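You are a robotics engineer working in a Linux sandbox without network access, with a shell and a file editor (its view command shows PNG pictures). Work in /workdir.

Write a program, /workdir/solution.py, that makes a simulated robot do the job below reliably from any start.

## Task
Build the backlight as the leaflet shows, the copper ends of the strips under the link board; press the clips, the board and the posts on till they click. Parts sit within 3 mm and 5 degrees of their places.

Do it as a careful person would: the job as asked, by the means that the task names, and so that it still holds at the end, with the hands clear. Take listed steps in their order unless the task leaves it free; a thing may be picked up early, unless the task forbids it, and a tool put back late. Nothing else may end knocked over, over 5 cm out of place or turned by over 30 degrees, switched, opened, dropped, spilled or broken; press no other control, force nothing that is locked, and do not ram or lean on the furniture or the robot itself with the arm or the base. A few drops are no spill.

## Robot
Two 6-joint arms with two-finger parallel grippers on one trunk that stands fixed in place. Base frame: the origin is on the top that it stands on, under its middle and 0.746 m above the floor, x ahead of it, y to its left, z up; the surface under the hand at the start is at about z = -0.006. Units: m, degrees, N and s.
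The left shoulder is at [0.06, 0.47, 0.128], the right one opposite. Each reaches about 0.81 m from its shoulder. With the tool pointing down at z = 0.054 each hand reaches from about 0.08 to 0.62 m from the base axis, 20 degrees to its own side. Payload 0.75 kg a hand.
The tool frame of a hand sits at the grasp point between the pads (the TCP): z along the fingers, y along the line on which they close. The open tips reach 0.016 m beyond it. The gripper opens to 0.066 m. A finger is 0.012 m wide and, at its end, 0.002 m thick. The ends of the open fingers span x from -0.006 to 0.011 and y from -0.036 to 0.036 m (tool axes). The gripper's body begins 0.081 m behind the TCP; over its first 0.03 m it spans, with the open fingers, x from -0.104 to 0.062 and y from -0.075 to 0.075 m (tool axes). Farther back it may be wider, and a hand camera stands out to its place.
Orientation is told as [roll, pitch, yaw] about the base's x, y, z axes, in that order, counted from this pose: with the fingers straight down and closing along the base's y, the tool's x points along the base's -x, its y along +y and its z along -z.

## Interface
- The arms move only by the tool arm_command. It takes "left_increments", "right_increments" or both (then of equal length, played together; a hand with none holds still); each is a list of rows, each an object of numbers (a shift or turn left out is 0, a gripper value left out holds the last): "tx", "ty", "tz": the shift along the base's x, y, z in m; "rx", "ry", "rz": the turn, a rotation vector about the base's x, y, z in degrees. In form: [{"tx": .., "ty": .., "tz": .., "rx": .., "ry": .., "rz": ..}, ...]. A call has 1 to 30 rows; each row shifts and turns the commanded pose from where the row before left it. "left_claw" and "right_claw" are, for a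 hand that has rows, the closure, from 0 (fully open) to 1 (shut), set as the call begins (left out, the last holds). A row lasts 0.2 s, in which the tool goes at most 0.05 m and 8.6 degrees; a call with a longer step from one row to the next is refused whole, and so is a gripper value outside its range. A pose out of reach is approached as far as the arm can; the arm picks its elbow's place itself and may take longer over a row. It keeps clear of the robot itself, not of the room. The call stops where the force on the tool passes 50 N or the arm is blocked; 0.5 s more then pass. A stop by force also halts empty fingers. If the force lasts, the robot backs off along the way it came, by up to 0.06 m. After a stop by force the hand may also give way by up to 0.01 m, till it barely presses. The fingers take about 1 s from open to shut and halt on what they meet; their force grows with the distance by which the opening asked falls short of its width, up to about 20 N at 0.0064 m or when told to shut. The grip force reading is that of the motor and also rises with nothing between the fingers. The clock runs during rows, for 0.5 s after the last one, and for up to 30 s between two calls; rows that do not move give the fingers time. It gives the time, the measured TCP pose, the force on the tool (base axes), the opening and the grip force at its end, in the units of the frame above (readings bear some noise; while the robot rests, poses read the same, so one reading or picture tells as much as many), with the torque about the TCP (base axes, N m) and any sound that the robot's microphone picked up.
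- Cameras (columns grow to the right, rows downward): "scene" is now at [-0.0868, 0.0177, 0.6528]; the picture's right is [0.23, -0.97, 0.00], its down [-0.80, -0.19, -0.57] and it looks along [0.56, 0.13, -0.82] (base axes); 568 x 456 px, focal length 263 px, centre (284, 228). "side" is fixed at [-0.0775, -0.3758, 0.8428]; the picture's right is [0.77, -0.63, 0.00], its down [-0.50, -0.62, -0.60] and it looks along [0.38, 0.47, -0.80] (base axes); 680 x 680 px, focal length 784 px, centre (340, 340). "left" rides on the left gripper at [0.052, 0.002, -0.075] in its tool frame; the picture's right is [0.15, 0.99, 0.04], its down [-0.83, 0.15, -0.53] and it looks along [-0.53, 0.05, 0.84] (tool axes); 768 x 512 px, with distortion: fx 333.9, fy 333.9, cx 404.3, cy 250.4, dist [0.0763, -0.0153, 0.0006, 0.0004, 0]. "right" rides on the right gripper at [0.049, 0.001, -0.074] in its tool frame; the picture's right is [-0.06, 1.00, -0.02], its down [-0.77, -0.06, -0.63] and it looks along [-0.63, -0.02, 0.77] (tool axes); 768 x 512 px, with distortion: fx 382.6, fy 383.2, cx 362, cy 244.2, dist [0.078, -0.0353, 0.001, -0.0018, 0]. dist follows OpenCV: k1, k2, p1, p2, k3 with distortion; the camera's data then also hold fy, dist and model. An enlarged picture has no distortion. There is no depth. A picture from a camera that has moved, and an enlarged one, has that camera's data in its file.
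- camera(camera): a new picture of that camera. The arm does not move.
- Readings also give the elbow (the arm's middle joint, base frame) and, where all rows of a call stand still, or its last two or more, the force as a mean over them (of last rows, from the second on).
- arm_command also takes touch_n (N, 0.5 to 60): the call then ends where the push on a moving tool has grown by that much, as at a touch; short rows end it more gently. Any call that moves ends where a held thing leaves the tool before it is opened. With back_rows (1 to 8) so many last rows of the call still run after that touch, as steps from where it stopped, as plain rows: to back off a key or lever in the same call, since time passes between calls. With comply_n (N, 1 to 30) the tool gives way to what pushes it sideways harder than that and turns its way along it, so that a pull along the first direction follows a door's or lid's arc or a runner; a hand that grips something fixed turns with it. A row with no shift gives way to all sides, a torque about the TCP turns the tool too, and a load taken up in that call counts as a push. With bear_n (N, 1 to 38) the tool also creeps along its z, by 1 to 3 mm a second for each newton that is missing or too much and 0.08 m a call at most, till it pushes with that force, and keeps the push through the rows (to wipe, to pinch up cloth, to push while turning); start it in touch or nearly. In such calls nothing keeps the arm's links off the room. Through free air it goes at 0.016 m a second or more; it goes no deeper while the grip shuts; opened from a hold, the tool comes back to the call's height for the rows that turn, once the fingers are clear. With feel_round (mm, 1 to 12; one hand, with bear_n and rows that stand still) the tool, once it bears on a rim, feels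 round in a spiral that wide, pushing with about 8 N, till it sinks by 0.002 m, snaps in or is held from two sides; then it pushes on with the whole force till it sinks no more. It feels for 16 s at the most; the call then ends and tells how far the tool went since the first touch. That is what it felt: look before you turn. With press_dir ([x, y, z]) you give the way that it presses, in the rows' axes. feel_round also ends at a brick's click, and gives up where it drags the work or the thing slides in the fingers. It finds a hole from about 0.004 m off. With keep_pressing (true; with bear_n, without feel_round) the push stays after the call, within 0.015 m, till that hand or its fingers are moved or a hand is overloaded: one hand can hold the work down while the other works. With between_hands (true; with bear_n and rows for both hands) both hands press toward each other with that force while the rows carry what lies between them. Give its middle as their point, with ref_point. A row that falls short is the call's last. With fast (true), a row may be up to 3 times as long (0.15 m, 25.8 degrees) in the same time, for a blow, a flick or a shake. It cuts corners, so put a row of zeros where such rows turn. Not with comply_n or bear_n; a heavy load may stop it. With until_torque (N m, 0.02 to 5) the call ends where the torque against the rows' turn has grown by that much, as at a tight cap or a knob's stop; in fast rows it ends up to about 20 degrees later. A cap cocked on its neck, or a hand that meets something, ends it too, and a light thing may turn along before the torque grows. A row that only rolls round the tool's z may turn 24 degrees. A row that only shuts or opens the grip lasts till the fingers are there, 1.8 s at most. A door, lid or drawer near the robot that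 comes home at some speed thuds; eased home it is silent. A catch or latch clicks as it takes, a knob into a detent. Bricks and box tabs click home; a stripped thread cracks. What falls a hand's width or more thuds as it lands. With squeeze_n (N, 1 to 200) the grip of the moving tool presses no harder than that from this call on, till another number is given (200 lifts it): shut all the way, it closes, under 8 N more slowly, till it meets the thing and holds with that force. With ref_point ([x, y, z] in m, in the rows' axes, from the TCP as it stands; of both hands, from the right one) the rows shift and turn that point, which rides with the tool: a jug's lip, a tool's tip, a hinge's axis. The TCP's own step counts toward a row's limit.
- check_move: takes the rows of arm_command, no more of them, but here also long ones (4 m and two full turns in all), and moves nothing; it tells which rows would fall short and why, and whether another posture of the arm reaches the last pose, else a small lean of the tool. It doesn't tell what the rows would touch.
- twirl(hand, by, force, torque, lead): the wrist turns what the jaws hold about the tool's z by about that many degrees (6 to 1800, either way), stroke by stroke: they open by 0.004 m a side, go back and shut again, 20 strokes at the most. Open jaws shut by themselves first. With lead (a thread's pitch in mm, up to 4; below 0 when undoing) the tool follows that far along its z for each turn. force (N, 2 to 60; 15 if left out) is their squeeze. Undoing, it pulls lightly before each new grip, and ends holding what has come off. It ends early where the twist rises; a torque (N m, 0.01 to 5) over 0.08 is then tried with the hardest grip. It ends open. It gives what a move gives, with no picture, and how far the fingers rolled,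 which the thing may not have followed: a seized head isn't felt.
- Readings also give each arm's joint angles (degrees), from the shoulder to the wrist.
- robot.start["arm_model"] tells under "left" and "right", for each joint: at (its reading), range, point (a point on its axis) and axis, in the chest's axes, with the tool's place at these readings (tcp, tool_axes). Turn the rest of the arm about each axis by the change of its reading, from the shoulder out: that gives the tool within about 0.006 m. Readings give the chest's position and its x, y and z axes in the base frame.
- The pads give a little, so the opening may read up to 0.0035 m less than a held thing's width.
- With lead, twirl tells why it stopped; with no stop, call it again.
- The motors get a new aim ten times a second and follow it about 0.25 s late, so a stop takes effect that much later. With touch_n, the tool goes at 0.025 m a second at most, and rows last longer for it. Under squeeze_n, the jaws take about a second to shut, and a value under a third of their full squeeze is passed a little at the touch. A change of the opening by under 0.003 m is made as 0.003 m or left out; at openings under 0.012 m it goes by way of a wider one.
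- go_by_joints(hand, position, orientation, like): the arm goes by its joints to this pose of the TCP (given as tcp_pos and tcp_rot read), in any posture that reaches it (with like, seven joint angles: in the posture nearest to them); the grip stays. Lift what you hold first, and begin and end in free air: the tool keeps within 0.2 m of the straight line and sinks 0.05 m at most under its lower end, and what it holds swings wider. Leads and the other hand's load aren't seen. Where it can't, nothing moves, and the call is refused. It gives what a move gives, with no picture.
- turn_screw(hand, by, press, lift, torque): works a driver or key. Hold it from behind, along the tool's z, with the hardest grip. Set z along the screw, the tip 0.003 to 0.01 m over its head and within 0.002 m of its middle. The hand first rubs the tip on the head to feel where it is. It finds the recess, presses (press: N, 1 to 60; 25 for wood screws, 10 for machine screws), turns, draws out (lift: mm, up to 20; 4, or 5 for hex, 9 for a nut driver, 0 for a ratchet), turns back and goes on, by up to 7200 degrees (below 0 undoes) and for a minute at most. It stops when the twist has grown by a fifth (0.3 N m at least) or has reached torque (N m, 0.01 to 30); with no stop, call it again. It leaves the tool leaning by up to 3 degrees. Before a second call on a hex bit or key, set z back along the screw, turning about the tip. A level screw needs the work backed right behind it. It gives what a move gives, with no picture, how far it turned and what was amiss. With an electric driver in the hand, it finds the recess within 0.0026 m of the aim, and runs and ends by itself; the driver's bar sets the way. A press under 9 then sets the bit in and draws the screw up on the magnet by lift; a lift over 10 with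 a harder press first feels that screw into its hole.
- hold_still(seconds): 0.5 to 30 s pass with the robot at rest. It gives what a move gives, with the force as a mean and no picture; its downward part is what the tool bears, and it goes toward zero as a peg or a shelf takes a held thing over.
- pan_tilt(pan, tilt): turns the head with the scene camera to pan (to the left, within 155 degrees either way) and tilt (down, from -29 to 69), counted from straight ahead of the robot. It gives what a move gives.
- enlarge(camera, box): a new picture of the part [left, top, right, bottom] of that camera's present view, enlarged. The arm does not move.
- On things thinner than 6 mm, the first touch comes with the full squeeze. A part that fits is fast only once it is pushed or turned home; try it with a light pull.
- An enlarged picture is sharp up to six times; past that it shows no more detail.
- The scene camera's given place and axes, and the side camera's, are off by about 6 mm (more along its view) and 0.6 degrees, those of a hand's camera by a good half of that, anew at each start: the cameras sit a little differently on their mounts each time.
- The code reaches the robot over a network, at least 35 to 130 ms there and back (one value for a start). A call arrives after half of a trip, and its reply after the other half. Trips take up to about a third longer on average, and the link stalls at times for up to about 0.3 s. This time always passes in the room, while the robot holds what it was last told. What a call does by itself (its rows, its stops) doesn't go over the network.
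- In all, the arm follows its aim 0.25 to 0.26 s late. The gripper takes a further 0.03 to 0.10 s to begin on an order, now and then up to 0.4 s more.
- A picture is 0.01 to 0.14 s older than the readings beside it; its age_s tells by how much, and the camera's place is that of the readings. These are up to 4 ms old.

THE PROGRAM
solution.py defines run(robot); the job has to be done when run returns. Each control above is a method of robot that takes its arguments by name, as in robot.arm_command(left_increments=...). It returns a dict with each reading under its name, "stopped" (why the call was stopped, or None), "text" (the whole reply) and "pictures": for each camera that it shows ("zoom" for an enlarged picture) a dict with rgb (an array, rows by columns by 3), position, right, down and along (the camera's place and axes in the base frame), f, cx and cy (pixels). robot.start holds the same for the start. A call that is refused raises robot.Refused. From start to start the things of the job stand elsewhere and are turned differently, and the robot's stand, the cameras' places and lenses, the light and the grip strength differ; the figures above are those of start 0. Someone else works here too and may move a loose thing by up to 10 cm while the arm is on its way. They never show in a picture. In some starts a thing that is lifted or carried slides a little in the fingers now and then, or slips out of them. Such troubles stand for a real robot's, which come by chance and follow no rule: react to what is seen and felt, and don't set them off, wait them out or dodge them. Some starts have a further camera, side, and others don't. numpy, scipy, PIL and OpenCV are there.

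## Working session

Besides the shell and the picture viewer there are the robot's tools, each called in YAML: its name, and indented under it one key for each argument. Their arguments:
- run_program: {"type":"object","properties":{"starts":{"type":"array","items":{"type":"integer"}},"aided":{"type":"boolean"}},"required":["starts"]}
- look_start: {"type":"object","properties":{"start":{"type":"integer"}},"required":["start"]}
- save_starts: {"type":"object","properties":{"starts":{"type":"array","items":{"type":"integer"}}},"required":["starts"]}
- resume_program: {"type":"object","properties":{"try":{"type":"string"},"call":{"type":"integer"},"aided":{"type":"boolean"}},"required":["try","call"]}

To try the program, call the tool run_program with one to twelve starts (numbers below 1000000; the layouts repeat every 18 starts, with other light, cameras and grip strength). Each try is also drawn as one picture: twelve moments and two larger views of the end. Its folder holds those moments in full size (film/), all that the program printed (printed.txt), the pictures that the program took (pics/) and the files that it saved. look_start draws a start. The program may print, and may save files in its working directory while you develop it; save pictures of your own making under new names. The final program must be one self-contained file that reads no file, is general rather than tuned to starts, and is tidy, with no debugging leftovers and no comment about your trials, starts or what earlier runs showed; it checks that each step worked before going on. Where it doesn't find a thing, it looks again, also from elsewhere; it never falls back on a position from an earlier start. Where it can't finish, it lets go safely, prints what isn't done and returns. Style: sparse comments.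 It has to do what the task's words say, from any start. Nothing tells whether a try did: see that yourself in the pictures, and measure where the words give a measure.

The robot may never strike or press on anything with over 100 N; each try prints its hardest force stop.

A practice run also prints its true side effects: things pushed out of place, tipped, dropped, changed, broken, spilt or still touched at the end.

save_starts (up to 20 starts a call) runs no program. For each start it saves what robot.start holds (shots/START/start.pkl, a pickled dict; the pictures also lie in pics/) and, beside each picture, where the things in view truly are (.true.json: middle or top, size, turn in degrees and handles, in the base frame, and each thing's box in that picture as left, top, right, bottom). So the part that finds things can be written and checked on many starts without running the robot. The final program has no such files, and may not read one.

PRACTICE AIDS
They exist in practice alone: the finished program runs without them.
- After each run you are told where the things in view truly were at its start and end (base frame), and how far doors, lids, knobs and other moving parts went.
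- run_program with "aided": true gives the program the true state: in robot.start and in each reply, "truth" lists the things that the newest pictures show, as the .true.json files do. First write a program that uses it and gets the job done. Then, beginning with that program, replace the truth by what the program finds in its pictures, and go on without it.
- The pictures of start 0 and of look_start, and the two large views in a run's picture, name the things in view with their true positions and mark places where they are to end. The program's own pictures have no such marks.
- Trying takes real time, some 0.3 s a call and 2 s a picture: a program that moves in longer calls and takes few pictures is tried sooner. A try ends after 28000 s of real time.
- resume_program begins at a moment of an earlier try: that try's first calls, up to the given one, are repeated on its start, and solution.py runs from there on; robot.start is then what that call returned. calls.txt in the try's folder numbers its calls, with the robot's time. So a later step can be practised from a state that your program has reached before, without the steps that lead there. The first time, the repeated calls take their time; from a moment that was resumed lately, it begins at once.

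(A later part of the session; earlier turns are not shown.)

```bash
cd /workdir && cat src/a_*.py src/b_*.py
```

```text
"""Builds the LED backlight: strips, clips, link board and posts, in the leaflet's order."""
import contextlib
import heapq
import itertools
from collections import namedtuple

import cv2
import numpy as np
from scipy.ndimage import map_coordinates
from scipy.optimize import least_squares
from scipy.spatial import cKDTree
from scipy.spatial.transform import Rotation

MM = 0.001
DEG = np.pi / 180
UP = np.array([0.0, 0.0, 1.0])
DOWNWARD = np.diag([-1.0, 1.0, -1.0])
norm = np.linalg.norm


class Setback(Exception):
    """A step did not work and may be tried again."""


# ---------------------------------------------------------------- geometry

def vec(*values):
    return np.array(values, float)


def unit(v):
    return v / norm(v)


def wrap(angle):
    return (angle + np.pi) % (2 * np.pi) - np.pi


def heading(v):
    return np.arctan2(v[1], v[0])


def turn(*rotvec):
    return cv2.Rodrigues(np.array(rotvec, float))[0]


def rotvec(R):
    return Rotation.from_matrix(R[:3, :3]).as_rotvec()


def pose(p=(0, 0, 0), R=None):
    T = np.eye(4)
    T[:3, 3] = p
    if R is not None:
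        T[:3, :3] = R[:3, :3]
    return T


def inv(T):
    return pose(-T[:3, :3].T @ T[:3, 3], T[:3, :3].T)


def apply(T, points):
    return np.asarray(points) @ T[:3, :3].T + T[:3, 3]


def nudged(T, step):
    """T shifted and turned about its own origin, both in the outer frame's axes."""
    return pose(T[:3, 3] + step[:3], turn(*step[3:6]) @ T[:3, :3])


def offset(T, origin):
    return np.r_[T[:3, 3] - origin[:3, 3], rotvec(T[:3, :3] @ origin[:3, :3].T)]


def raised(T, height):
    return pose(T[:3, 3] + height * UP, T)


def lean(T):
    return np.arccos(np.clip(T[2, 2], -1, 1))


def attitude(yaw, pitch=0.0):
    """Tool axes; a positive pitch lifts the camera's side of the gripper."""
    return turn(0, 0, yaw) @ turn(0, pitch, 0) @ DOWNWARD


class Kinematics:
    """Waist, shoulder, elbow and a spherical wrist. The angles are geometric, the same for both arms."""

    def __init__(self, model, chest):
        point = np.array(model["point"]) + chest
        self.shoulder = point[1]
        self.upper = norm(point[3] - point[1])
        self.fore = norm(point[5] - point[3])
        self.hand = norm(np.array(model["tcp"]) + chest - point[5])
        self.bend_limit = model["range"][5][1] * DEG
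        self.roll_limit = model["range"][6][1] * DEG

    def joints(self, q):
        waist = turn(0, 0, q[0])
        elbow = self.shoulder + waist @ turn(0, q[1], 0) @ vec(0, 0, self.upper)
        forearm = waist @ turn(0, q[1] + q[2], 0)
        return elbow, elbow + self.fore * forearm[:, 2], forearm

    def forward(self, q):
        _, wrist, forearm = self.joints(q)
        R = forearm @ turn(0, 0, q[3]) @ turn(0, q[4], 0) @ turn(0, 0, q[5])
        return pose(wrist + self.hand * R[:, 2], R)

    def inverse(self, T):
        w = T[:3, 3] - self.hand * T[:3, 2] - self.shoulder
        elbow = np.arccos(np.clip((w @ w - self.upper ** 2 - self.fore ** 2) / (2 * self.upper * self.fore), -1, 1))
        shoulder = (np.arctan2(norm(w[:2]), w[2])
                    - np.arctan2(self.fore * np.sin(elbow), self.upper + self.fore * np.cos(elbow)))
        M = (turn(0, 0, heading(w)) @ turn(0, shoulder + elbow, 0)).T @ T[:3, :3]
        return vec(heading(w), shoulder, elbow, heading(M[:, 2]), lean(M), np.arctan2(M[2, 1], -M[2, 0]))
from a_geom import *
# ---------------------------------------------------------------- pictures

Look = namedtuple("Look", "solids channel least either_way covers", defaults=[False, ()])


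class View:
    """An undistorted, white-balanced picture and its camera's pose."""

    def __init__(self, picture, T=None):
        self.f = picture["f"]
        self.centre = vec(picture["cx"], picture["cy"]) - 0.5
        axes = np.c_[picture["right"], picture["down"], picture["along"]]
        self.T = pose(picture["position"], Rotation.from_matrix(axes).as_matrix()) if T is None else T
        self.size = vec(*picture["rgb"].shape[1::-1])
        log = np.log(cv2.GaussianBlur(picture["rgb"].astype(np.float32), (0, 0), 0.8) + 20)
        few = log[::4, ::4].reshape(-1, 3)
        few = few[(np.ptp(few, axis=1) < 0.35) & (few.mean(1) > np.log(100))]
        if len(few) > 50:
            log -= np.median(few - few.mean(1, keepdims=True), 0)
        r, g, b = cv2.split(log)
        self.light = (r + g + b) / 3
        self.white = np.minimum(np.minimum(r, g), b)
        self.black = -np.maximum(np.maximum(r, g), b)
        self.yellow = np.clip(np.minimum(r, g) - b - np.maximum(r - g - 0.3, 0), 0, 0.6)
        self.copper = np.clip(r - np.maximum(g, b) - 0.3 * np.maximum(g - b, 0), 0, 0.4)
        self.green = np.clip(g - np.maximum(r, b), 0, 0.3)
        self.blue = np.minimum(b - g, 2 * (g - r))
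        self.dark = -np.minimum(self.light, np.log(130))
        self.hidden = np.zeros(r.shape, np.uint8)

    def project(self, points):
        c = apply(inv(self.T), points)
        return self.centre + self.f * c[..., :2] / np.maximum(c[..., 2:], 5 * MM)

    def on_level(self, pixels, z):
        xy = (np.asarray(pixels) - self.centre) / self.f
        ray = np.concatenate([xy, np.ones_like(xy[..., :1])], -1) @ self.T[:3, :3].T
        return self.T[:3, 3] + ray * (z - self.T[2, 3]) / ray[..., 2:]

    def resolution(self, point):
        """Pixels per metre at a point."""
        return self.f / np.maximum(apply(inv(self.T), point)[..., 2], 30 * MM)

    def shows(self, pixels, margin=3):
        inside = np.all((pixels >= margin) & (pixels <= self.size - 1 - margin), -1)
        return inside & (sample(self.hidden, pixels) == 0)

    def slopes(self, look, blur):
        """Per pixel: the edge's direction, shorter where the edge is faint, and whether the pixel is shown."""
        image = cv2.GaussianBlur(getattr(self, look.channel), (0, 0), max(blur, 0.3))
        gx, gy = cv2.Sobel(image, -1, 1, 0), cv2.Sobel(image, -1, 0, 1)
        shown = np.pad(np.float32(self.hidden == 0)[1:-1, 1:-1], 1)
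        gain = shown / np.sqrt(gx ** 2 + gy ** 2 + (3 * look.least / np.hypot(blur, 1.0)) ** 2)
        return np.dstack([gx * gain, gy * gain, shown]).astype(np.float32)

    def hulls(self, T, solids):
        """For each convex solid in view, the corners of its outline and their pixels."""
        for solid in solids:
            solid = solid[apply(inv(self.T) @ T, solid)[:, 2] > 15 * MM]
            if len(solid) >= 3:
                uv = self.project(apply(T, solid))
                order = cv2.convexHull(uv.astype(np.float32), returnPoints=False)[:, 0]
                yield solid[order], uv[order]

    def mask(self, T, solids, grow=0):
        image = np.zeros_like(self.hidden)
        for _, uv in self.hulls(T, solids):
            cv2.fillConvexPoly(image, np.round(uv * 8).astype(np.int32), 255, shift=3)
        return (cv2.dilate if grow > 0 else cv2.erode)(image, disc(2 * abs(grow) + 1))

    def hide(self, T, solids, grow=2):
        self.hidden |= self.mask(T, solids, grow)


def disc(size):
    return cv2.getStructuringElement(cv2.MORPH_ELLIPSE, (int(size) | 1,) * 2)


def opened(image, size):
    return cv2.morphologyEx(image.astype(np.float32), cv2.MORPH_OPEN, disc(size))


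def sample(image, pixels):
    return map_coordinates(image, [pixels[..., 1], pixels[..., 0]], order=1, mode="nearest")


def spots(image, threshold, smallest=3):
    """Middles and areas of the patches that exceed a threshold."""
    count, labels, stats, _ = cv2.connectedComponentsWithStats((image > threshold).astype(np.uint8))
    rows, cols = np.nonzero(labels)
    owner, weight = labels[rows, cols], image[rows, cols] - 0.5 * threshold
    sums = np.array([np.bincount(owner, weight * k, count)[1:] for k in (cols, rows, 1)]).T
    big = stats[1:, 4] >= smallest
    return sums[big, :2] / sums[big, 2:], stats[1:, 4][big]


def outline(view, T, look, spacing=3.0, only_shown=True):
    """Visible points (in the thing's frame) on the outline of a union of solids, and their normals in the picture."""
    points, normals, owners, sides = [np.zeros((0, 3))], [np.zeros((0, 2))], [np.zeros(0)], []
    for corners, uv in view.hulls(T, look.solids):
        side = np.roll(uv, -1, 0) - uv
        length = norm(side, axis=1) + 1e-9
        normal = np.c_[side[:, 1], -side[:, 0]] / length[:, None]
        run = np.r_[0, np.cumsum(length)]
        s = np.linspace(0, run[-1], int(np.clip(run[-1] / spacing, 10, 300)), endpoint=False)
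        k = np.searchsorted(run, s, "right") - 1
        points.append(corners[k] + ((s - run[k]) / length[k])[:, None] * (np.roll(corners, -1, 0) - corners)[k])
        normals.append(normal[k])
        owners.append(np.full(len(s), len(sides)))
        sides.append((normal, (normal * uv).sum(1)))
    points, normals, owners = np.vstack(points), np.vstack(normals), np.concatenate(owners)
    uv = view.project(apply(T, points))
    keep = view.shows(uv) | (not only_shown)
    for i, (normal, level) in enumerate(sides):
        keep &= (owners == i) | ((uv @ normal.T - level).max(1) > 0.5)
    ray = apply(inv(T), view.T[:3, 3]) - points + 1e-12
    for cover in look.covers:
        cuts = (np.stack([cover.min(0) + 0.1 * MM, cover.max(0) - 0.1 * MM])[:, None] - points) / ray
        keep &= np.maximum(cuts.min(0).max(1), 0) > cuts.max(0).min(1)
    return points[keep], normals[keep]


def find_edges(image, uv, normals, reach, either_way):
    """Along each normal: where the image drops most steeply, and by how much."""
    steps = np.arange(-reach - 2, reach + 3.0)
    profile = sample(image, uv[:, None] + steps[:, None] * normals[:, None])
    drop, steep = (level[:, :-2] - level[:, 2:] for level in (profile, np.sinh(profile)))
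    if either_way:
        drop, steep = np.abs(drop), np.abs(steep)
    rows, k = np.arange(len(uv)), 1 + np.argmax(steep[:, 1:-1] * (1 - 0.5 * np.abs(steps[2:-2]) / reach), 1)
    before, peak, after = (steep[rows, k + i] for i in (-1, 0, 1))
    shift = np.clip(0.5 * (after - before) / np.maximum(2 * peak - before - after, 1e-6), -1, 1)
    return steps[k + 1] + shift, drop[rows, k]


def fit_outline(view, T, looks, freedom, reaches, expected=None):
    """Moves T till its outlines lie on edges. Gives the pose and the share of the outline that was found."""
    expected = T if expected is None else expected
    share = 0.0
    for reach in reaches:
        found, total = [], 0
        for look in looks:
            points, normals = outline(view, T, look)
            uv = view.project(apply(T, points))
            distance, drop = find_edges(getattr(view, look.channel), uv, normals, reach, look.either_way)
            good = (drop > look.least) & view.shows(uv + distance[:, None] * normals)
            found.append(np.c_[points, normals, distance][good])
            total += len(points)
        found = np.vstack(found)
        if len(found) < 8:
            return T, 0.0
        points, normals, distance = found[:, :3], found[:, 3:5], found[:, 5]
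        uv = view.project(apply(T, points))
        J = np.array([((view.project(apply(nudged(T, 1e-5 * d), points)) - uv) * normals).sum(1) / 1e-5
                      for d in np.eye(6)]).T
        step = np.zeros(6)
        for spread in (reach, 0.4 * reach, 0.2 * reach):
            weight = 1 / (1 + ((distance - J @ step) / spread) ** 2) / (0.5 * reach) ** 2
            step = np.linalg.solve(J.T @ (J * weight[:, None]) + np.diag(freedom ** -2),
                                   J.T @ (weight * distance) - offset(T, expected) / freedom ** 2)
        T = nudged(T, step)
        share = np.sum(np.abs(distance - J @ step) < 1.5) / total
    return T, share


def search(view, looks, poses, radius):
    """Slides each pose over its level and gives (score, pose) where its outline suits the picture best, best first."""
    detail = view.resolution(poses[0][:3, 3])
    step = max(1.0 * MM, 1.0 / detail)
    grid = np.arange(-int(radius / step), int(radius / step) + 1) * step
    shifts = np.array([(x, y, 0) for x in grid for y in grid if np.hypot(x, y) <= radius])
    slopes = [view.slopes(look, 0.5 * MM * detail) for look in looks]
    results = []
    for T in poses:
        total, count = np.zeros(len(shifts)), np.full(len(shifts), 4.0)
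        for look, slope in zip(looks, slopes):
            points, normals = outline(view, T, look, 2 * step * detail, only_shown=False)
            c = np.float32(apply(inv(view.T) @ T, points)) + np.float32(shifts @ view.T[:3, :3])[:, None]
            u, v = (np.clip(view.centre[i] + 0.5 + view.f * c[..., i] / c[..., 2], 0, view.size[i] - 1).astype(int)
                    for i in (0, 1))
            gx, gy, shown = np.moveaxis(slope[v, u], -1, 0)
            across, along = -gx * normals[:, 0] - gy * normals[:, 1], gx * normals[:, 1] - gy * normals[:, 0]
            total += (across * (across if look.either_way else np.abs(across)) - along ** 2).sum(1)
            count += (0.3 + 0.7 * shown).sum(1)
        best = np.argmax(total / count)
        results.append((total[best] / count[best], pose(T[:3, 3] + shifts[best], T)))
    return sorted(results, key=lambda result: -result[0])


def constellation(view, T, marks, pixels, spin):
    """The pose, turned by up to `spin` from T, at which most of the marks lie on the pixels."""
    world = apply(T, marks)
    seen, known = (p[:, 0] + 1j * p[:, 1] for p in (view.on_level(pixels, world[:, 2].mean()), world))
    i, j = np.nonzero(np.triu(np.abs(np.abs(known[:, None] - known) - 0.11) < 0.055))
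    k, m = np.nonzero(np.abs(np.abs(seen[:, None] - seen) - 0.11) < 0.07)
    ratio = (seen[m] - seen[k]) / (known[j] - known[i])[:, None]
    a, b = np.nonzero((np.abs(np.abs(ratio) - 1) < 0.14) & (np.abs(np.angle(ratio)) <= spin))
    if not len(a):
        return T
    ratio, shift = ratio[a, b], seen[k[b]] - ratio[a, b] * known[i[a]]
    moved = ratio[:, None] * known + shift[:, None]
    gaps = cKDTree(np.c_[seen.real, seen.imag]).query(np.stack([moved.real, moved.imag], -1))[0]
    best = np.argmax(np.exp(-(gaps / (6 * MM)) ** 2).sum(1) - 5 * np.abs(moved - known).mean(1))
    size, camera = np.abs(ratio[best]), view.T[:3, 3]
    origin = ratio[best] * complex(*T[:2, 3]) + shift[best]
    origin = vec(origin.real, origin.imag, world[:, 2].mean() - size * marks[:, 2].mean())
    return pose(camera + (origin - camera) / size, turn(0, 0, np.angle(ratio[best])) @ T[:3, :3])


def freedom(x, y, z, roll, pitch, yaw):
    return np.r_[vec(x, y, z) * MM, vec(roll, pitch, yaw) * DEG]


def fit_marks(view, T, marks, pixels, slack, gates):
    """Moves T till its marks lie on the nearest of the pixels. Gives the pose and which marks were found."""
    step, found = np.zeros(6), np.zeros(len(marks), bool)
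    for gate in gates if len(pixels) else ():
        world = apply(nudged(T, step), marks)
        gaps = norm(view.project(world)[:, None] - pixels, axis=2)
        nearest = gaps.argmin(1)
        found = (gaps.min(1) < gate * view.resolution(world)) & (gaps.argmin(0)[nearest] == np.arange(len(marks)))

        def misfit(x):
            error = view.project(apply(nudged(T, x), marks[found])) - pixels[nearest[found]]
            return np.r_[(error / (1 + (error / 1.5) ** 2) ** 0.25).ravel() / 0.7, x / slack]

        step = least_squares(misfit, step, x_scale=slack, max_nfev=15).x
    return nudged(T, step), found
```

```bash
cd /workdir && cat src/c_*.py
```

```text
from b_vision import *
# ---------------------------------------------------------------- shapes (mm, at nominal size)

def lathe(profile, x=0.0, y=0.0, sides=32):
    angles = np.arange(sides) * 2 * np.pi / sides
    return np.array([(x + r * np.cos(a), y + r * np.sin(a), z) for r, z in profile for a in angles]) * MM


def block(xs, ys, zs):
    return np.array(list(itertools.product(xs, ys, zs)), float) * MM


def lattice(solid, spacing):
    """Points throughout a solid's bounding box."""
    ticks = [np.linspace(a, b, 1 + int(np.ceil((b - a) / (spacing * MM)))) for a, b in zip(solid.min(0), solid.max(0))]
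    return np.stack(np.meshgrid(*ticks), -1).reshape(-1, 3)


def fence(corners, height):
    """Points along a closed polygon."""
    return np.vstack([np.linspace(np.r_[a[:2], height], np.r_[b[:2], height], 2 + int(norm(b - a) / (5 * MM)))
                      for a, b in zip(corners, np.roll(corners, 1, 0))])


def fingers(opening, *heights):
    """Both fingers between two heights over their tips, in the tool's frame."""
    return [np.vstack([block((-2 - 0.36 * h, 8 + 0.196 * h), side * (opening / MM / 2 + vec(0.1 * h, 1.55 + 0.45 * h)),
                             [16 - h]) for h in heights]) for side in (1, -1)]


PINCH = vec(3, 0, 13) * MM
RIBS = (-66, 0, 66)
RIB_PINS = (-60, 80)
POST_PINS = ((-60, 33), (-20, -33), (20, 33), (60, -33), (100, 33))
STUDS = ((-130, -33), (-130, 33))
LENSES = (-95, -25, 45, 115)
UPRIGHT, LYING, INVERTED = 0, 1, 2


def posture(T):
    return int(round(lean(T) / (90 * DEG)))


class Kind:
    """A sort of part. Its frame lies under its middle, z up as fitted. It is pinched at `handle`, along its y;
    `stroke` is the way from the top of its pins to its seat."""

    def __init__(self, name, scale, looks, handle, width, stroke):
        self.name, self.round = name, name in ("clip", "post")
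        self.looks = [look._replace(solids=[s * scale for s in look.solids], covers=[s * scale for s in look.covers])
                      for look in looks]
        self.solids = [solid for look in self.looks for solid in look.solids]
        self.corners = np.vstack([solid[::4] if len(solid) > 8 else lattice(solid, 9) for solid in self.solids])
        self.handle, self.width, self.stroke = (size * MM * scale for size in (vec(*handle), width, stroke))

    def resting(self, R, point, level):
        """The pose with these axes that has the handle over a point and touches a level."""
        return pose(np.r_[point[:2] - (R @ self.handle)[:2], level - (self.corners @ R[2]).min()], R)

    def spun(self, T, angle):
        """T turned about the vertical through the handle."""
        middle = apply(T, self.handle)
        return pose(middle, turn(0, 0, angle)) @ pose(-middle) @ T

    def colour(self, view):
        """Where a picture is as black as a clip or as pale as a post."""
        tint = -view.white - view.black
        if self.name == "clip":
            return np.float32((view.black > -np.log(115)) & (tint < 0.33))
        return np.float32((view.white > np.log(115)) & (tint < 0.2))

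    def is_at(self, view, T, score):
        if not self.round:
            return score > 0.35
        inside = (view.mask(T, self.solids, -1) > 0) & (view.hidden == 0)
        return score > 0.5 and inside.any() and self.colour(view)[inside].mean() > 0.7

    def attitudes(self, yaws):
        """The ways it can rest: upright, on a side, upside down."""
        if self.name == "strip":
            return [turn(0, 0, yaw) for yaw in yaws]
        if self.round:
            return [np.eye(3)] + [turn(0, 0, yaw) @ turn(0, np.pi / 2, 0) for yaw in yaws]
        return [turn(0, 0, yaw) @ turn(0, tip * DEG, 0) for tip in (0, 94, -94, 180) for yaw in yaws]


def make_kinds(scale):
    bar = block((-138, 142), (-9, 9), (0, 2))
    lenses = [lathe([(8, 2), (8, 6), (6, 9), (2, 10.5)], x) for x in LENSES]
    strip = [Look([bar] + lenses, "white", 0.08),
             Look([block((-136, -118), (y - 3, y + 3), [2]) for y in (-4, 4)], "copper", 0.08, covers=lenses),
             Look([lathe([(2.2, 2)], x) for x in RIB_PINS], "black", 0.1, covers=lenses),
             Look([lathe([(2, 10.5)], x) for x in LENSES], "yellow", 0.1)]
    clip = [Look([lathe([(6.7, 0), (6.7, 11)]), lathe([(7.5, 11), (7.5, 15)])], "black", 0.08)]
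    post = [Look([lathe([(7, 0), (7, 11)]), lathe([(4.4, 11), (1.2, 28)])], "white", 0.04, True)]
    plate = block((-9, 9), (-78, 78), (9.4, 11))
    connector = block((-8, 8), (-13, 13), (11, 23))
    contacts = [block((-5, 5), (y - 8, y + 8), (3, 9.4)) for y in RIBS]
    board = [Look([plate] + [lathe([(8.3, 0), (8.3, 11)], 0, y) for _, y in STUDS], "green", 0.05,
                  covers=[connector] + contacts),
             Look([connector] + contacts, "white", 0.08, covers=[plate]),
             Look([block((-4, 4), (-10, 10), [23])], "black", 0.1, covers=[connector])]
    return [Kind("strip", scale, strip, (10, 0, 0), 18, 9), Kind("clip", scale, clip, (0, 0, 8), 15, 7),
            Kind("board", scale, board, (0, 0, 17), 26, 10.6), Kind("post", scale, post, (0, 0, 6), 14, 7)]


def pin(x, y, foot, top):
    return lathe([(1.7, foot), (1.7, top - 1.15), (1.2, top)], x, y, 16)


class Seat:
    """Where a part belongs in the pan, the pins that it covers, and the marks that show before and after."""

    def __init__(self, kind, scale, place, pins, before, after=()):
        self.kind, self.T, self.filled = kind, pose(vec(*place) * MM * scale), False
        self.pins = [solid * scale for solid in pins]
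        self.before, self.after = (np.reshape(marks, (-1, 3)) * MM * scale for marks in (before, after))


class Pan:
    """Its frame lies on the middle of its floor, with the link end at -x."""

    def __init__(self, scale, T):
        self.scale, self.T = scale, T
        self.floor = 6 * MM * scale
        self.shell = block((-170, 170), (-105, 105), (-6, 20)) * scale
        self.kinds = strip, clip, board, post = make_kinds(scale)
        studs = [solid for x, y in STUDS for solid in (lathe([(4.5, 0), (4.5, 7.6)], x, y), pin(x, y, 7.6, 18.2))]
        self.seats = (
            [Seat(strip, scale, (0, y, 6), [], (), [(x, y, 16.5) for x in LENSES]) for y in RIBS]
            + [Seat(clip, scale, (x, y, 8), [pin(x, y, 6, 15)], (x, y, 11), (x, y, 16)) for x in RIB_PINS for y in RIBS]
            + [Seat(board, scale, (-130, 0, 7.6), studs, [(x, y, 5.5) for x, y in STUDS])]
            + [Seat(post, scale, (x, y, 0), [pin(x, y, 0, 7)], (x, y, 3.5)) for x, y in POST_PINS])

    def open_seats(self, kind):
        return [seat for seat in self.seats if seat.kind is kind and not seat.filled]

    @property
    def marks(self):
        return np.vstack([seat.after if seat.filled else seat.before for seat in self.seats])

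    def pins(self, *seats):
        """The look of these seats' pins, as far as they stand out of the strips."""
        strips = [seat.T[1, 3] for seat in self.seats[:3] if seat.filled]
        return Look([np.maximum(solid, (-1, -1, seat.T[2, 3] * (solid[0, 1] in strips)))
                     for seat in seats for solid in seat.pins], "yellow", 0.1)

    @property
    def looks(self):
        fitted = [seat.kind.looks[-1]._replace(solids=[apply(seat.T, solid) for solid in seat.kind.looks[-1].solids])
                  for seat in self.seats if seat.filled and len(seat.after)]
        return [self.pins(*(seat for seat in self.seats if not seat.filled))] + fitted

    def landmarks(self, view):
        """Pixels of what may be pins, lens dots and clips."""
        gold, area = spots(view.yellow, 0.22)
        size = area / view.resolution(view.on_level(gold, self.T[2, 3])) ** 2 / MM ** 2
        gold = gold[(size > 2.5) & (size < 250)]
        dark, area = spots(opened(view.black > -np.log(95), 3), 0.5)
        size = area / view.resolution(view.on_level(dark, self.T[2, 3] + 15 * MM)) ** 2 / MM ** 2
        pixels = np.vstack([gold, dark[(size > 130) & (size < 480)]])
        return pixels[view.shows(pixels, 6)]

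    def locate(self, view, spin, slack):
        """The pan's pose as this view has it, or None."""
        pixels = self.landmarks(view)
        T = constellation(view, self.T, self.marks, pixels, spin)
        T, found = fit_marks(view, T, self.marks, pixels, slack, vec(9, 6, 3, 2) * MM)
        return fit_outline(view, T, self.looks, slack, (3, 3, 2, 2))[0] if found.sum() >= 6 else None

    def confirm(self, view, expected, slack):
        """The pan's pose from a close view that shows only a few marks."""
        T, found = fit_marks(view, expected, self.marks, self.landmarks(view), slack, vec(9, 6, 3, 2) * MM)
        if found.sum() < max(2, 0.55 * view.shows(view.project(apply(T, self.marks)), 12).sum()):
            raise Setback("the pan is not where it was")
        return fit_outline(view, T, self.looks, slack, (4, 3, 2, 2), expected)[0]
```

```bash
cd /workdir && cat src/d_*.py
```

```text
from c_parts import *
# ---------------------------------------------------------------- arms

DEAD_BAND = vec(0.3, 0.65, 0.5, 0.08, 0.08, 0.2) * DEG
STIFFNESS = vec(100, 250, 250, 50, 100, 30)
DETOUR = vec(0, 0.55, 0, 0, 0, 0) * DEG
FULL_OPENING = 66 * MM
ROW_KEYS = ("tx", "ty", "tz", "rx", "ry", "rz")
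LIKELY_ERRORS = np.r_[vec(0.7, 0.5, 0.5, 2, 1, 2.5) * DEG, vec(8, 8, 8) * MM, freedom(1, 1, 1, 0.3, 0.3, 0.3)]


class Arm:
    """Moves one hand in spite of joint friction. Poses are true ones; only `q` holds readings."""

    def __init__(self, robot, name):
        self.robot, self.name = robot, name
        self.kin = Kinematics(robot.start["arm_model"][name], np.array(robot.start["chest position"]))
        self.home = pose((0.27, 1.1 * self.kin.shoulder[1], 0.2), attitude(0))
        self.errors, self.sightings = np.zeros(15), []
        self.lead = np.zeros(6)
        self.clicks = 0
        self.load = self.held = None
        self.note(robot.start)
        self.lens = View(robot.start["pictures"][name])
        self.mount = self.camera = inv(self.tool) @ self.lens.T

    def note(self, reply):
        R = Rotation.from_euler("xyz", reply[self.name + "_tcp_rot"], degrees=True).as_matrix()
        self.q = self.kin.inverse(pose(reply[self.name + "_tcp_pos"], R @ DOWNWARD))
        self.force = np.array(reply[self.name + "_ft_force"])
        self.width = reply[self.name + "_gripper_width"]

    def pose_at(self, q, errors=None):
        """The errors are those of the joints' zeros, of the arm's place and of the fingers on the wrist."""
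        e = self.errors if errors is None else errors
        return pose(e[6:9]) @ self.kin.forward(q + e[:6]) @ nudged(np.eye(4), e[9:])

    def angles(self, T):
        e = self.errors
        return self.kin.inverse(pose(-e[6:9]) @ T @ inv(nudged(np.eye(4), e[9:]))) - e[:6]

    @property
    def tool(self):
        return self.pose_at(self.q)

    def learn(self, T):
        """Takes note that the tool has been seen to be at T."""
        self.sightings.append((self.q, T))
        scatter = freedom(0.5, 0.5, 0.5, 0.2, 0.2, 0.1)

        def misfit(e):
            return np.concatenate([offset(seen, self.pose_at(q, e)) / scatter for q, seen in self.sightings]
                                  + [e / LIKELY_ERRORS])

        self.errors = least_squares(misfit, self.errors, x_scale=LIKELY_ERRORS, loss="soft_l1", f_scale=2.5).x

    def follow(self, angles, **options):
        aims = [self.kin.forward(q) for q in angles]
        steps = [offset(b, a) for a, b in zip(aims, aims[1:])]
        rows = [dict(zip(ROW_KEYS, map(float, np.r_[s[:3], s[3:] / DEG]))) for s in steps]
        for i in range(0, len(rows), 30):
            reply = self.robot.arm_command(**{self.name + "_increments": rows[i:i + 30]}, **options)
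            self.note(reply)
            self.clicks += sum(str(reply.get("heard")).count(sound) for sound in ("snap", "click"))
            if reply["stopped"]:
                self.lead = np.zeros(6)
                raise Setback(reply["stopped"])

    def path(self, q0, goal):
        """Joint angles along a straight line, as a function of the share of the way."""
        q1 = self.angles(goal)
        p0, p1 = self.kin.forward(q0)[:3, 3], self.kin.forward(q1)[:3, 3]
        return lambda t: self.kin.inverse(pose(p0 + t * (p1 - p0), self.kin.forward(q0 + t * (q1 - q0))))

    def travel(self, *goals, speed=0.035):
        """Straight, eased moves. `lead` is how far each joint's command runs ahead of the joint."""
        aims, q = [self.q + self.lead], self.q
        for goal in goals:
            along = self.path(q, goal)
            coarse = [self.kin.forward(along(t)) for t in np.linspace(0, 1, 9)]
            way = 8 * np.abs([offset(b, a) for a, b in zip(coarse, coarse[1:])]).max(0)
            pace = np.r_[0.5, np.ones(int(max(norm(way[:3]) / speed, norm(way[3:]) / (7 * DEG)))), 0.5, 0.2]
            for t in np.cumsum(pace) / pace.sum():
                step, q = along(t) - q, along(t)
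                self.lead = np.clip(self.lead + 8 * step, -DEAD_BAND, DEAD_BAND)
                aims.append(q + self.lead)
        self.follow(aims + aims[-1:])

    def jacobian(self):
        here = self.tool
        return np.array([offset(self.pose_at(self.q + 1e-5 * d), here) / 1e-5 for d in np.eye(6)]).T

    def bear(self, force):
        """Leads the joints on so far that a resting tool pushes down with about this force."""
        torque = -force * self.jacobian()[2]
        lead = torque / STIFFNESS + DEAD_BAND * np.sign(torque) * vec(0, 1, 1, 0, 0, 0)
        aim = self.q + lead
        self.follow(list(np.linspace(self.q + self.lead, aim, 4)) + [aim])
        self.lead = aim - self.q

    def creep(self, step, joints, axes, free=True):
        """Makes a small step with the given joints. The shoulder's detour keeps it from being ignored."""
        q0, J = self.q, self.jacobian()
        change = np.zeros(6)
        change[joints] = np.linalg.solve(J[np.ix_(axes, joints)], step[axes])
        lead = np.where(np.abs(change) > 0.03 * DEG, np.sign(change) * DEAD_BAND, 0.5 * self.lead)
        aim = q0 + change + lead
        self.follow([q0 + self.lead, aim - np.copysign(DETOUR, lead), aim, aim, aim])
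        went = self.q - q0
        lead += change - went
        slid = free & ((np.abs(went) > 0.12 * DEG) | (np.abs(lead) > DEAD_BAND))
        self.lead = np.where(slid, 0.5 * (lead + np.sign(np.where(change, change, lead)) * DEAD_BAND), lead)

    def sink(self, goal):
        """A step down that something may block. The shoulder's arc crosses the upright through the goal early on."""
        step, arc = self.way_to(goal), self.jacobian()[:3, 1]
        step[2] = max(step[2], -5 * MM)
        step[:2] += arc[:2] / arc[2] * min(step[2] + 2 * MM, 0)
        self.creep(step, [1, 3, 4, 5], [0, 1, 2, 5], free=False)

    def stir(self, radius):
        """Circles once with the wrist, while the arm goes on pushing as it does."""
        aim, J = self.q + self.lead, self.jacobian()[np.ix_([0, 1, 5], [3, 4, 5])]
        circle = [aim + np.r_[0, 0, 0, np.linalg.solve(J, radius * vec(np.cos(a), np.sin(a), 0))] - DETOUR * (i % 2)
                  for i, a in enumerate(np.linspace(0, 2 * np.pi, 18))]
        self.follow([aim] + circle + [aim, aim])
        self.lead = aim - self.q

    def way_to(self, goal):
        return offset(goal @ pose(PINCH), self.tool @ pose(PINCH))

    def settle(self, goal, across=1.0 * MM, height=1.2 * MM, yaw=1.5 * DEG, tilt=2 * DEG, tries=8):
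        """Closes the last millimetres, with as few of the big, sticky joints as will do."""
        for _ in range(tries):
            e = self.way_to(goal)
            if norm(e[3:5]) > tilt or norm(e[:2]) > 4 * MM:
                self.creep(e, [0, 1, 2, 3, 4, 5], [0, 1, 2, 3, 4, 5])
            elif abs(e[2]) > height:
                self.creep(e, [1, 3, 4, 5], [0, 1, 2, 5])
            elif norm(e[:2]) > across or abs(e[5]) > yaw:
                self.creep(0.75 * e, [3, 4, 5], [0, 1, 5])
            else:
                break

    def grip(self, width):
        self.follow([self.q] * 2, **{self.name + "_claw": float(np.clip(1 - width / FULL_OPENING, 0, 1))})

    def look(self, points=None):
        """A picture from this hand, enlarged round the points if any, with the fingers blanked out."""
        box = np.r_[0, 0, self.lens.size]
        if points is not None:
            self.lens.T = self.tool @ self.camera
            uv = self.lens.project(points)
            low = np.clip(uv.min(0), 0, self.lens.size - 100)
            box = np.r_[low, np.clip(uv.max(0), low + 100, self.lens.size)]
        view = View(self.robot.enlarge(camera=self.name, box=[int(b) for b in box])["pictures"]["zoom"])
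        self.q = self.kin.inverse(view.T @ inv(self.mount))
        view.T = self.tool @ self.camera
        view.hide(self.tool, fingers(self.width, 0, 80), round(0.5 * MM * view.resolution(self.tool[:3, 3])))
        return view

    def find_own_fingers(self):
        """Corrects the camera's place on the hand; the open fingers must stand against something light."""
        view = self.look(apply(self.tool, block((-25, 25), (-55, 55), [5])))
        view.T = self.mount
        view.hidden = view.mask(np.eye(4), fingers(self.width, 24, 60), 2)
        T, share = fit_outline(view, np.eye(4), [Look(fingers(self.width, 0, 25), "dark", 0.15)],
                               freedom(3, 3, 3, 0.3, 0.3, 0.3), (50, 40, 30, 20, 12, 8, 5, 3, 3))
        if share < 0.6:
            raise Setback(f"the {self.name} camera does not show its fingers clearly")
        self.camera = inv(T) @ self.mount
```

```bash
cd /workdir && cat src/e_*.py src/f_*.py
```

```text
from d_arm import *
# ---------------------------------------------------------------- the bench, as the head camera sees it

TABLE = -6 * MM


class Part:
    def __init__(self, kind, T, score=1.0):
        self.kind, self.T, self.score = kind, T, score

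    @property
    def middle(self):
        return apply(self.T, self.kind.handle)


def brightest_line(view, image, point, span, slides):
    """Direction and origin of the brightest level line through a point."""
    yaws = np.arange(0, 360, 1.0) * DEG
    ways = np.c_[np.cos(yaws), np.sin(yaws), 0 * yaws]
    steps = slides[:, None] + np.linspace(*span, 40)
    glow = sample(image, view.project(point + ways[:, None, None] * steps[..., None])).mean(2)
    i, j = np.unravel_index(np.argmax(glow + np.roll(glow, 1, 0) + np.roll(glow, -1, 0)), glow.shape)
    return yaws[i], point + slides[j] * ways[i]


def find_leaflet(view):
    """Points on the leaning leaflet, found by the long edge at its foot."""
    x, slant, y = np.meshgrid(np.arange(0.38, 0.66, 0.003), np.arange(-0.4, 0.4, 0.015), np.arange(-0.5, 0.5, 0.008))
    lines = np.stack([x + slant * y, y, 0 * y + TABLE], -1).reshape(-1, y.shape[2], 3)
    step = np.roll(view.white, 2, 0) - np.roll(view.white, -2, 0)
    run = np.cumsum(sample((np.clip(step / 0.2, 0, 1) - 0.45) * (view.hidden == 0), view.project(lines)) - 0.1, 1)
    gain = run - np.minimum.accumulate(run, 1)
    i, end = np.unravel_index(np.argmax(gain), gain.shape)
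    if gain[i, end] < 6:
        return []
    right, left = lines[i, np.argmin(run[i, :end])], lines[i, end]
    rise = 0.28 * UP + 0.09 * unit(np.cross(left - right, UP))
    return [(np.linspace(left, right, 24) + np.linspace(0 * rise, rise, 20)[:, None]).reshape(-1, 3)]


class Bench:
    def __init__(self, robot, arms):
        self.robot, self.arms = robot, arms
        self.lift = np.zeros(3)
        self.pan = Pan(1.0, pose((0.3, 0.07, TABLE + 6 * MM)))
        self.trays, self.leaflet, self.loose, self.misses = [], [], [], []
        self.furniture = self.wide = None
        mast = [lathe([(55, 0), (55, 25), (55, 50), (35, 75), (35, 100)] + [(28, z) for z in range(120, 320, 20)], sides=16)]
        for x, y, _ in (arm.kin.shoulder / MM for arm in arms):
            mast += [lattice(block((x - 200, x + 108), (y - 106, y + 106), [20]), 14),
                     lathe([(80, z) for z in range(20, 220, 25)], x, y)]
        self.stands = [solid + TABLE * UP for solid in mast]

    def aim(self):
        self.robot.pan_tilt(pan=0, tilt=58)
        self.wide = View(self.robot.camera(camera="scene")["pictures"]["scene"])

    def view(self, centre, half):
        uv = self.wide.project(centre + block((-1, 1), (-1, 1), [0]) / MM * vec(*half, 0))
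        box = np.r_[np.maximum(uv.min(0), 0), np.minimum(uv.max(0), self.wide.size)]
        view = View(self.robot.enlarge(camera="scene", box=[int(b) for b in box])["pictures"]["zoom"])
        view.T = pose(view.T[:3, 3] + self.lift, view.T)
        view.hide(np.eye(4), self.stands + self.leaflet, 4)
        return view

    def in_pan(self, point, margin=0.0):
        return np.all(np.abs(apply(inv(self.pan.T), point)[:2]) < self.pan.shell.max(0)[:2] + margin)

    def level(self, point, kind=None):
        """Height of what a loose thing rests on there."""
        if self.in_pan(point):
            return self.pan.T[2, 3]
        if any(cv2.pointPolygonTest(tray, (point[0] / MM, point[1] / MM), False) > 0 for tray in self.trays):
            return TABLE + (12.5 if kind and kind.name == "strip" else 4) * MM * self.pan.scale
        return TABLE

    def find_pan(self, measure=False):
        """Finds the pan by its pins. Unless its size is to be measured, that gives the camera's height."""
        for shift in ((0, 0), (0, -0.15), (0, 0.15), (0.1, 0), (-0.1, 0)):
            view = self.view(self.pan.T[:3, 3] + vec(*shift, 0), (0.21, 0.21))
            T = self.pan.locate(view, np.pi if measure else 60 * DEG, freedom(20, 20, 40, 0.3, 0.3, 4))
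            if T is not None:
                break
        else:
            raise Setback("the pan is not to be seen")
        camera, floor = view.T[:3, 3], TABLE + self.pan.floor
        if measure:
            self.pan = Pan(self.pan.scale * (camera[2] - floor) / (camera[2] - T[2, 3]), T)
            T = pose(view.on_level(view.project(T[:3, 3]), floor), T)
        self.lift[2] += floor - T[2, 3]
        self.pan.T = pose((*T[:2, 3], floor), turn(0, 0, heading(T[:, 0])))

    def patches(self, view, mask, close, clean):
        """Outlines, on the table, of the big patches in a mask."""
        detail = view.resolution(self.pan.T[:3, 3]) * MM
        mask = opened(-opened(-1.0 * (mask & (view.hidden == 0)), close * detail), clean * detail)
        contours = cv2.findContours(mask.astype(np.uint8), cv2.RETR_EXTERNAL, cv2.CHAIN_APPROX_NONE)[0]
        return [view.on_level(contour[:, 0], TABLE + 4 * MM) for contour in contours]

    def find_furniture(self):
        """The trays, the leaning leaflet and whatever else lies about."""
        self.leaflet = []
        view = self.view(vec(0.33, 0.05, 0), (0.3, 0.58))
        view.hide(self.pan.T, [self.pan.shell], 2)
        x, y, _ = np.moveaxis(view.on_level(np.dstack(np.indices(view.hidden.shape)[::-1]), TABLE), -1, 0)
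        view.hidden[(x < 0.03) | (x > 0.67) | (np.abs(y) > 0.75)] = 255
        rims = [cv2.minAreaRect(np.float32(patch[:, :2] / MM)) for patch in self.patches(view, opened(view.blue, 2) > 0.2, 34, 10)]
        self.trays = [cv2.boxPoints(rim) for rim in rims if min(rim[1]) > 90]
        points = self.stands + [fence(tray * MM, TABLE + 9 * MM) for tray in self.trays]
        view.hide(np.eye(4), points, 5)
        self.leaflet = find_leaflet(view)
        view.hide(np.eye(4), self.leaflet, 5)
        for patch in self.patches(view, (view.white + view.black < -0.25) | (view.black > -np.log(80)), 10, 30):
            points += [patch[::4] + height * UP for height in (0.02, 0.04)]
        self.furniture = np.vstack(points + self.leaflet)

    def obstacles(self, *but):
        """Points on everything that a hand could meet."""
        pan = self.pan
        inside = [fence(pan.shell[[1, 3, 7, 5]], pan.shell[1, 2])]
        inside += [seat.before + 4 * MM * UP for seat in pan.seats if seat not in but]
        inside += [apply(seat.T, seat.kind.corners) for seat in pan.seats if seat.filled]
        return np.vstack([self.furniture, apply(pan.T, np.vstack(inside))]
                         + [apply(part.T, part.kind.corners) for part in self.loose if part not in but])

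    def evidence(self, view, kind, detail):
        if kind.name == "strip":
            return opened(view.copper > 0.2, 2 * MM * detail)
        if kind.name == "board":
            return np.float32(view.green > 0.12)
        gx, gy, _ = cv2.split(view.slopes(kind.looks[0], 0.5 * MM * detail))
        xx, xy, yy, colour = (cv2.GaussianBlur(image, (0, 0), 5 * MM * detail)
                              for image in (gx * gx, gx * gy, gy * gy, kind.colour(view)))
        return 3 * (xx + yy - np.hypot(xx - yy, 2 * xy)) * np.minimum(colour, 0.4)

    def guesses(self, view, kind, pixel):
        point = view.on_level(pixel, TABLE + 10 * MM)
        scale, yaws = self.pan.scale, np.arange(0, 360, 15) * DEG
        if kind.name == "strip":
            point = view.on_level(pixel, TABLE + 14 * MM)
            yaw, point = brightest_line(view, view.white, point, vec(-110, 135) * MM * scale, vec(137) * MM * scale)
            yaws = yaw + np.arange(-2, 2.1, 0.5) * DEG
        elif kind.name == "board":
            green = cv2.blur(view.green, (5, 5))
            yaw, point = brightest_line(view, green, point, vec(-78, 78) * MM * scale, np.arange(0, 80, 3) * MM)
            yaws = yaw + (90 + np.arange(-4.5, 5, 1.5)) * DEG
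        return [kind.resting(R, point, self.level(point, kind)) for R in kind.attitudes(yaws)]

    def find_parts(self, view, kind):
        detail = view.resolution(view.on_level(view.size / 2, TABLE))
        evidence = self.evidence(view, kind, detail)
        for _ in range(16 if kind.round else 8):
            glow = cv2.GaussianBlur(evidence * (view.hidden == 0), (0, 0), 4 * MM * detail)
            _, peak, _, pixel = cv2.minMaxLoc(glow)
            if peak < 0.1:
                break
            score, T = search(view, kind.looks, self.guesses(view, kind, vec(*pixel)), 13 * MM)[0]
            cv2.circle(evidence, pixel, int(10 * MM * detail), 0, -1)
            if kind.is_at(view, T, score):
                view.hide(T, kind.solids, -1 if kind.round else 2)
                evidence[view.mask(T, kind.solids, 3) > 0] = 0
                yield Part(kind, T, score)

    def blank_out(self, view, parts):
        """Hides what is fitted or held, and these parts."""
        known = [(self.pan.T @ seat.T, seat.kind) for seat in self.pan.seats if seat.filled]
        known += [(arm.tool @ arm.held, arm.load.kind) for arm in self.arms if arm.load]
        for T, kind in known + [(part.T, part.kind) for part in parts]:
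            view.hide(T, kind.solids, round(1.5 * MM * view.resolution(T[:3, 3])))

    def doubt(self, part):
        """How often a hand has reached for something there in vain."""
        return sum(norm(apply(tool, PINCH) - part.middle) < 12 * MM for tool in self.misses)

    def survey(self):
        """Looks for everything anew; the hands must be at home."""
        self.find_pan()
        self.find_furniture()
        strip, clip, board, post = self.pan.kinds
        kinds = [kind for kind in (strip, board, clip, post) if self.pan.open_seats(kind)]
        seen = []
        for y in (-0.235, 0.07, 0.4):
            view = self.view(vec(0.32, y, 0), (0.25, 0.235))
            self.blank_out(view, [])
            seen += [part for kind in kinds for part in self.find_parts(view, kind)]
        self.loose = [arm.load for arm in self.arms if arm.load]
        for part in sorted(seen, key=lambda p: p.kind.round - p.score + 0.2 * (self.doubt(p) + self.in_pan(p.middle))):
            taken = any(norm(apply(other.T, other.kind.corners) - part.middle, axis=1).min() < 8.5 * MM
                        or norm(other.middle - part.middle) < 10 * MM for other in self.loose)
            wanted = len(self.of_kind(part.kind)) < len(self.pan.open_seats(part.kind))
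            if wanted and not taken and self.doubt(part) < 3:
                self.loose.append(part)

    def of_kind(self, kind):
        return [part for part in self.loose if part.kind is kind]
from e_bench import *
# ---------------------------------------------------------------- planning

BODY = [block((-104, 62), (-75, 75), (-111, -81)), block((-70, 62), (-55, 55), (-240, -111))]
JAW_ROOM = 9 * MM
YAWS = np.arange(0, 360, 15) * DEG

REGRIP_COST = 6

Step = namedtuple("Step", "action arm tool T seat", defaults=[None])


def box_gap(points, solid):
    return norm(np.maximum(np.maximum(solid.min(0) - points, points - solid.max(0)), 0), axis=1).min(initial=1.0)


def body_gap(T, obstacles):
    points = apply(inv(T), obstacles)
    return min(min(box_gap(points, box), apply(T, box)[:, 2].min() - TABLE) for box in BODY)


def finger_gap(T, opening, obstacles):
    x, y, z = apply(inv(T), obstacles).T / MM
    h = np.clip(16 - z, 0, 100)
    beyond = [x - 8 - 0.2 * h, -2 - 0.36 * h - x, np.abs(y) - opening / MM / 2 - 1.6 - 0.45 * h, z - 16]
    return np.max(beyond, 0).min(initial=1000) * MM


def strain(arm, T):
    """How awkward a pose is for the joints; infinite if it is out of their range."""
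    q = arm.angles(T) / DEG
    room = vec(q[2] - 28, 140 - q[2], 76 - q[1], 115 - abs(q[3]), q[4] - 20, 121 - q[4], 166 - abs(q[5]))
    return np.inf if room.min() < 0 else np.maximum(15 - room, 0).sum() / 5


def hand_on(kind, T, R):
    return pose(apply(T, kind.handle) - R @ PINCH, R)


def backed(T, distance):
    return pose(T[:3, 3] - distance * T[:3, 2], T)


def pitch_in_hand(held):
    """The hand's pitch at which a part held like this is upright."""
    return np.arctan2(held[0, 2], -held[2, 2])


class Planner:
    """Finds a part's way onto a seat; it may be set down in between, to stand it up or for the other hand."""

    def __init__(self, bench, part):
        self.bench, self.part, self.kind = bench, part, part.kind
        self.seats = bench.pan.open_seats(part.kind)
        self.obstacles = bench.obstacles(part, *self.seats)
        self.ground_plan = cKDTree(self.obstacles[:, :2])
        shared = self.places(bench.arms, 10)
        self.spots = {arm: shared + self.places([arm], 3) for arm in bench.arms}

    def places(self, arms, count):
        """Free spots that these arms can reach, the roomiest and handiest first."""
        spots = lattice(block((90, 500), (-450, 450), [0]), 15)
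        room = self.ground_plan.query(spots[:, :2])[0] / MM
        reach = np.max([norm((spots - arm.kin.shoulder)[:, :2], axis=1) for arm in arms], 0) / MM
        cost = np.maximum(60 - room, 0) + np.maximum(reach - 510, 0) + 0.1 * np.abs(reach - 380)
        chosen = []
        for i in np.argsort(cost):
            free = len(chosen) < count and room[i] > 20 and reach[i] < 620 and not self.bench.in_pan(spots[i])
            if free and all(norm(spots[i] - spot) > 28 * MM for _, spot in chosen):
                chosen.append((cost[i] / 10, spots[i]))
        return chosen

    def cost(self, arm, tool):
        cost = strain(arm, tool)
        if cost == np.inf:
            return cost
        cost = max(cost, strain(arm, backed(tool, 30 * MM)))
        near = self.obstacles[np.abs(self.obstacles - backed(tool, 0.1)[:3, 3]).max(1) < 0.17]
        body = body_gap(tool, near) / MM
        jaws = finger_gap(tool, self.kind.width + JAW_ROOM, near) / MM
        return np.inf if body < 6 else cost + max(20 - body, 0) / 4 + max(5 - jaws, 0) + 2 * max(-jaws, 0)

    def takes(self, T):
        pitches = (0, 15, -15) if posture(T) == UPRIGHT else (0, 22, -22, 32, -32, 42, -42)
        if not self.kind.round:
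            yaws = heading(T[:, 1]) + vec(-90, 90) * DEG
        else:
            yaws = heading(T[:, 2]) + YAWS[::12] if posture(T) == LYING else YAWS
        for yaw, pitch in itertools.product(yaws, pitches[:1] if self.kind.name == "strip" else pitches):
            tool = hand_on(self.kind, T, attitude(yaw, pitch * DEG))
            tried = sum(norm(offset(tool, miss) / freedom(15, 15, 15, 8, 8, 40)) < 1 for miss in self.bench.misses)
            for arm in self.bench.arms:
                yield self.cost(arm, tool) + 4 * tried, Step("take", arm, tool, T)

    def fits(self, arm, held):
        slant = abs(pitch_in_hand(held))
        spins = YAWS if self.kind.round else YAWS[::24 if self.kind.name == "strip" else 12]
        for seat, spin in itertools.product(self.seats, spins if slant < 25 * DEG else ()):
            T = self.bench.pan.T @ seat.T @ pose(R=turn(0, 0, spin))
            tool = T @ inv(held)
            outward = tool[:3, 0] @ (tool - self.bench.pan.T)[:3, 3]
            yield self.cost(arm, tool) + 10 * slant + 1 + 8 * outward, Step("fit", arm, tool, T, seat)

    def puts(self, arm, held):
        """A part rights itself from a small lean, so the hand need not tip it all the way."""
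        for rest, short in itertools.product((0, 90, -90), (0, 10, 20)):
            pitch = wrap(pitch_in_hand(held) + rest * DEG) / DEG
            if not 20 * (short > 0) <= abs(pitch) - short <= 52:
                continue
            for yaw, (price, spot) in itertools.product(YAWS[::1 + self.kind.round], self.spots[arm]):
                landing, T = (self.kind.resting(attitude(yaw, angle * DEG) @ held[:3, :3], spot,
                                                self.bench.level(spot, self.kind))
                              for angle in (pitch - np.sign(pitch) * short, pitch))
                cost = REGRIP_COST + price + short / 5 + self.cost(arm, landing @ inv(held))
                if cost < np.inf and self.ground_plan.query(apply(T, self.kind.corners)[:, :2])[0].min() > 10 * MM:
                    yield cost, Step("put", arm, landing @ inv(held), T)

    def outlook(self, step):
        """What tells the state after a step from other states, and how many regrips it needs at least."""
        if step.action == "take":
            held = inv(step.tool) @ step.T
            pitch = round(pitch_in_hand(held) / DEG)
            return (step.arm.name, pitch, self.kind.name == "strip" and held[1, 1] > 0), (abs(pitch) + 25) // 50
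        shape = step.T[:3, 2:] if self.kind.round else step.T[:3]
        return tuple(np.round(shape.ravel(), 2)), posture(step.T)

    def first_step(self):
        """The first step of the cheapest way, and that way's cost."""
        holding = [Step("take", arm, arm.tool, arm.tool @ arm.held) for arm in self.bench.arms if arm.load is self.part]
        queue, order, known = [(0, 0, 0, holding or [Step("put", None, None, self.part.T)])], itertools.count(1), set()
        while queue and len(known) < 250:
            _, _, spent, steps = heapq.heappop(queue)
            last = steps[-1]
            if last.action == "fit":
                return spent, steps[1]
            if self.outlook(last)[0] in known:
                continue
            known.add(self.outlook(last)[0])
            if last.action == "put":
                options = self.takes(last.T)
            else:
                held = inv(last.tool) @ last.T
                options = itertools.chain(self.fits(last.arm, held), self.puts(last.arm, held))
            for cost, step in options:
                if cost < np.inf:
                    total = spent + cost + REGRIP_COST * self.outlook(step)[1]
                    heapq.heappush(queue, (total, next(order), spent + cost, steps + [step]))
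        return np.inf, None
```

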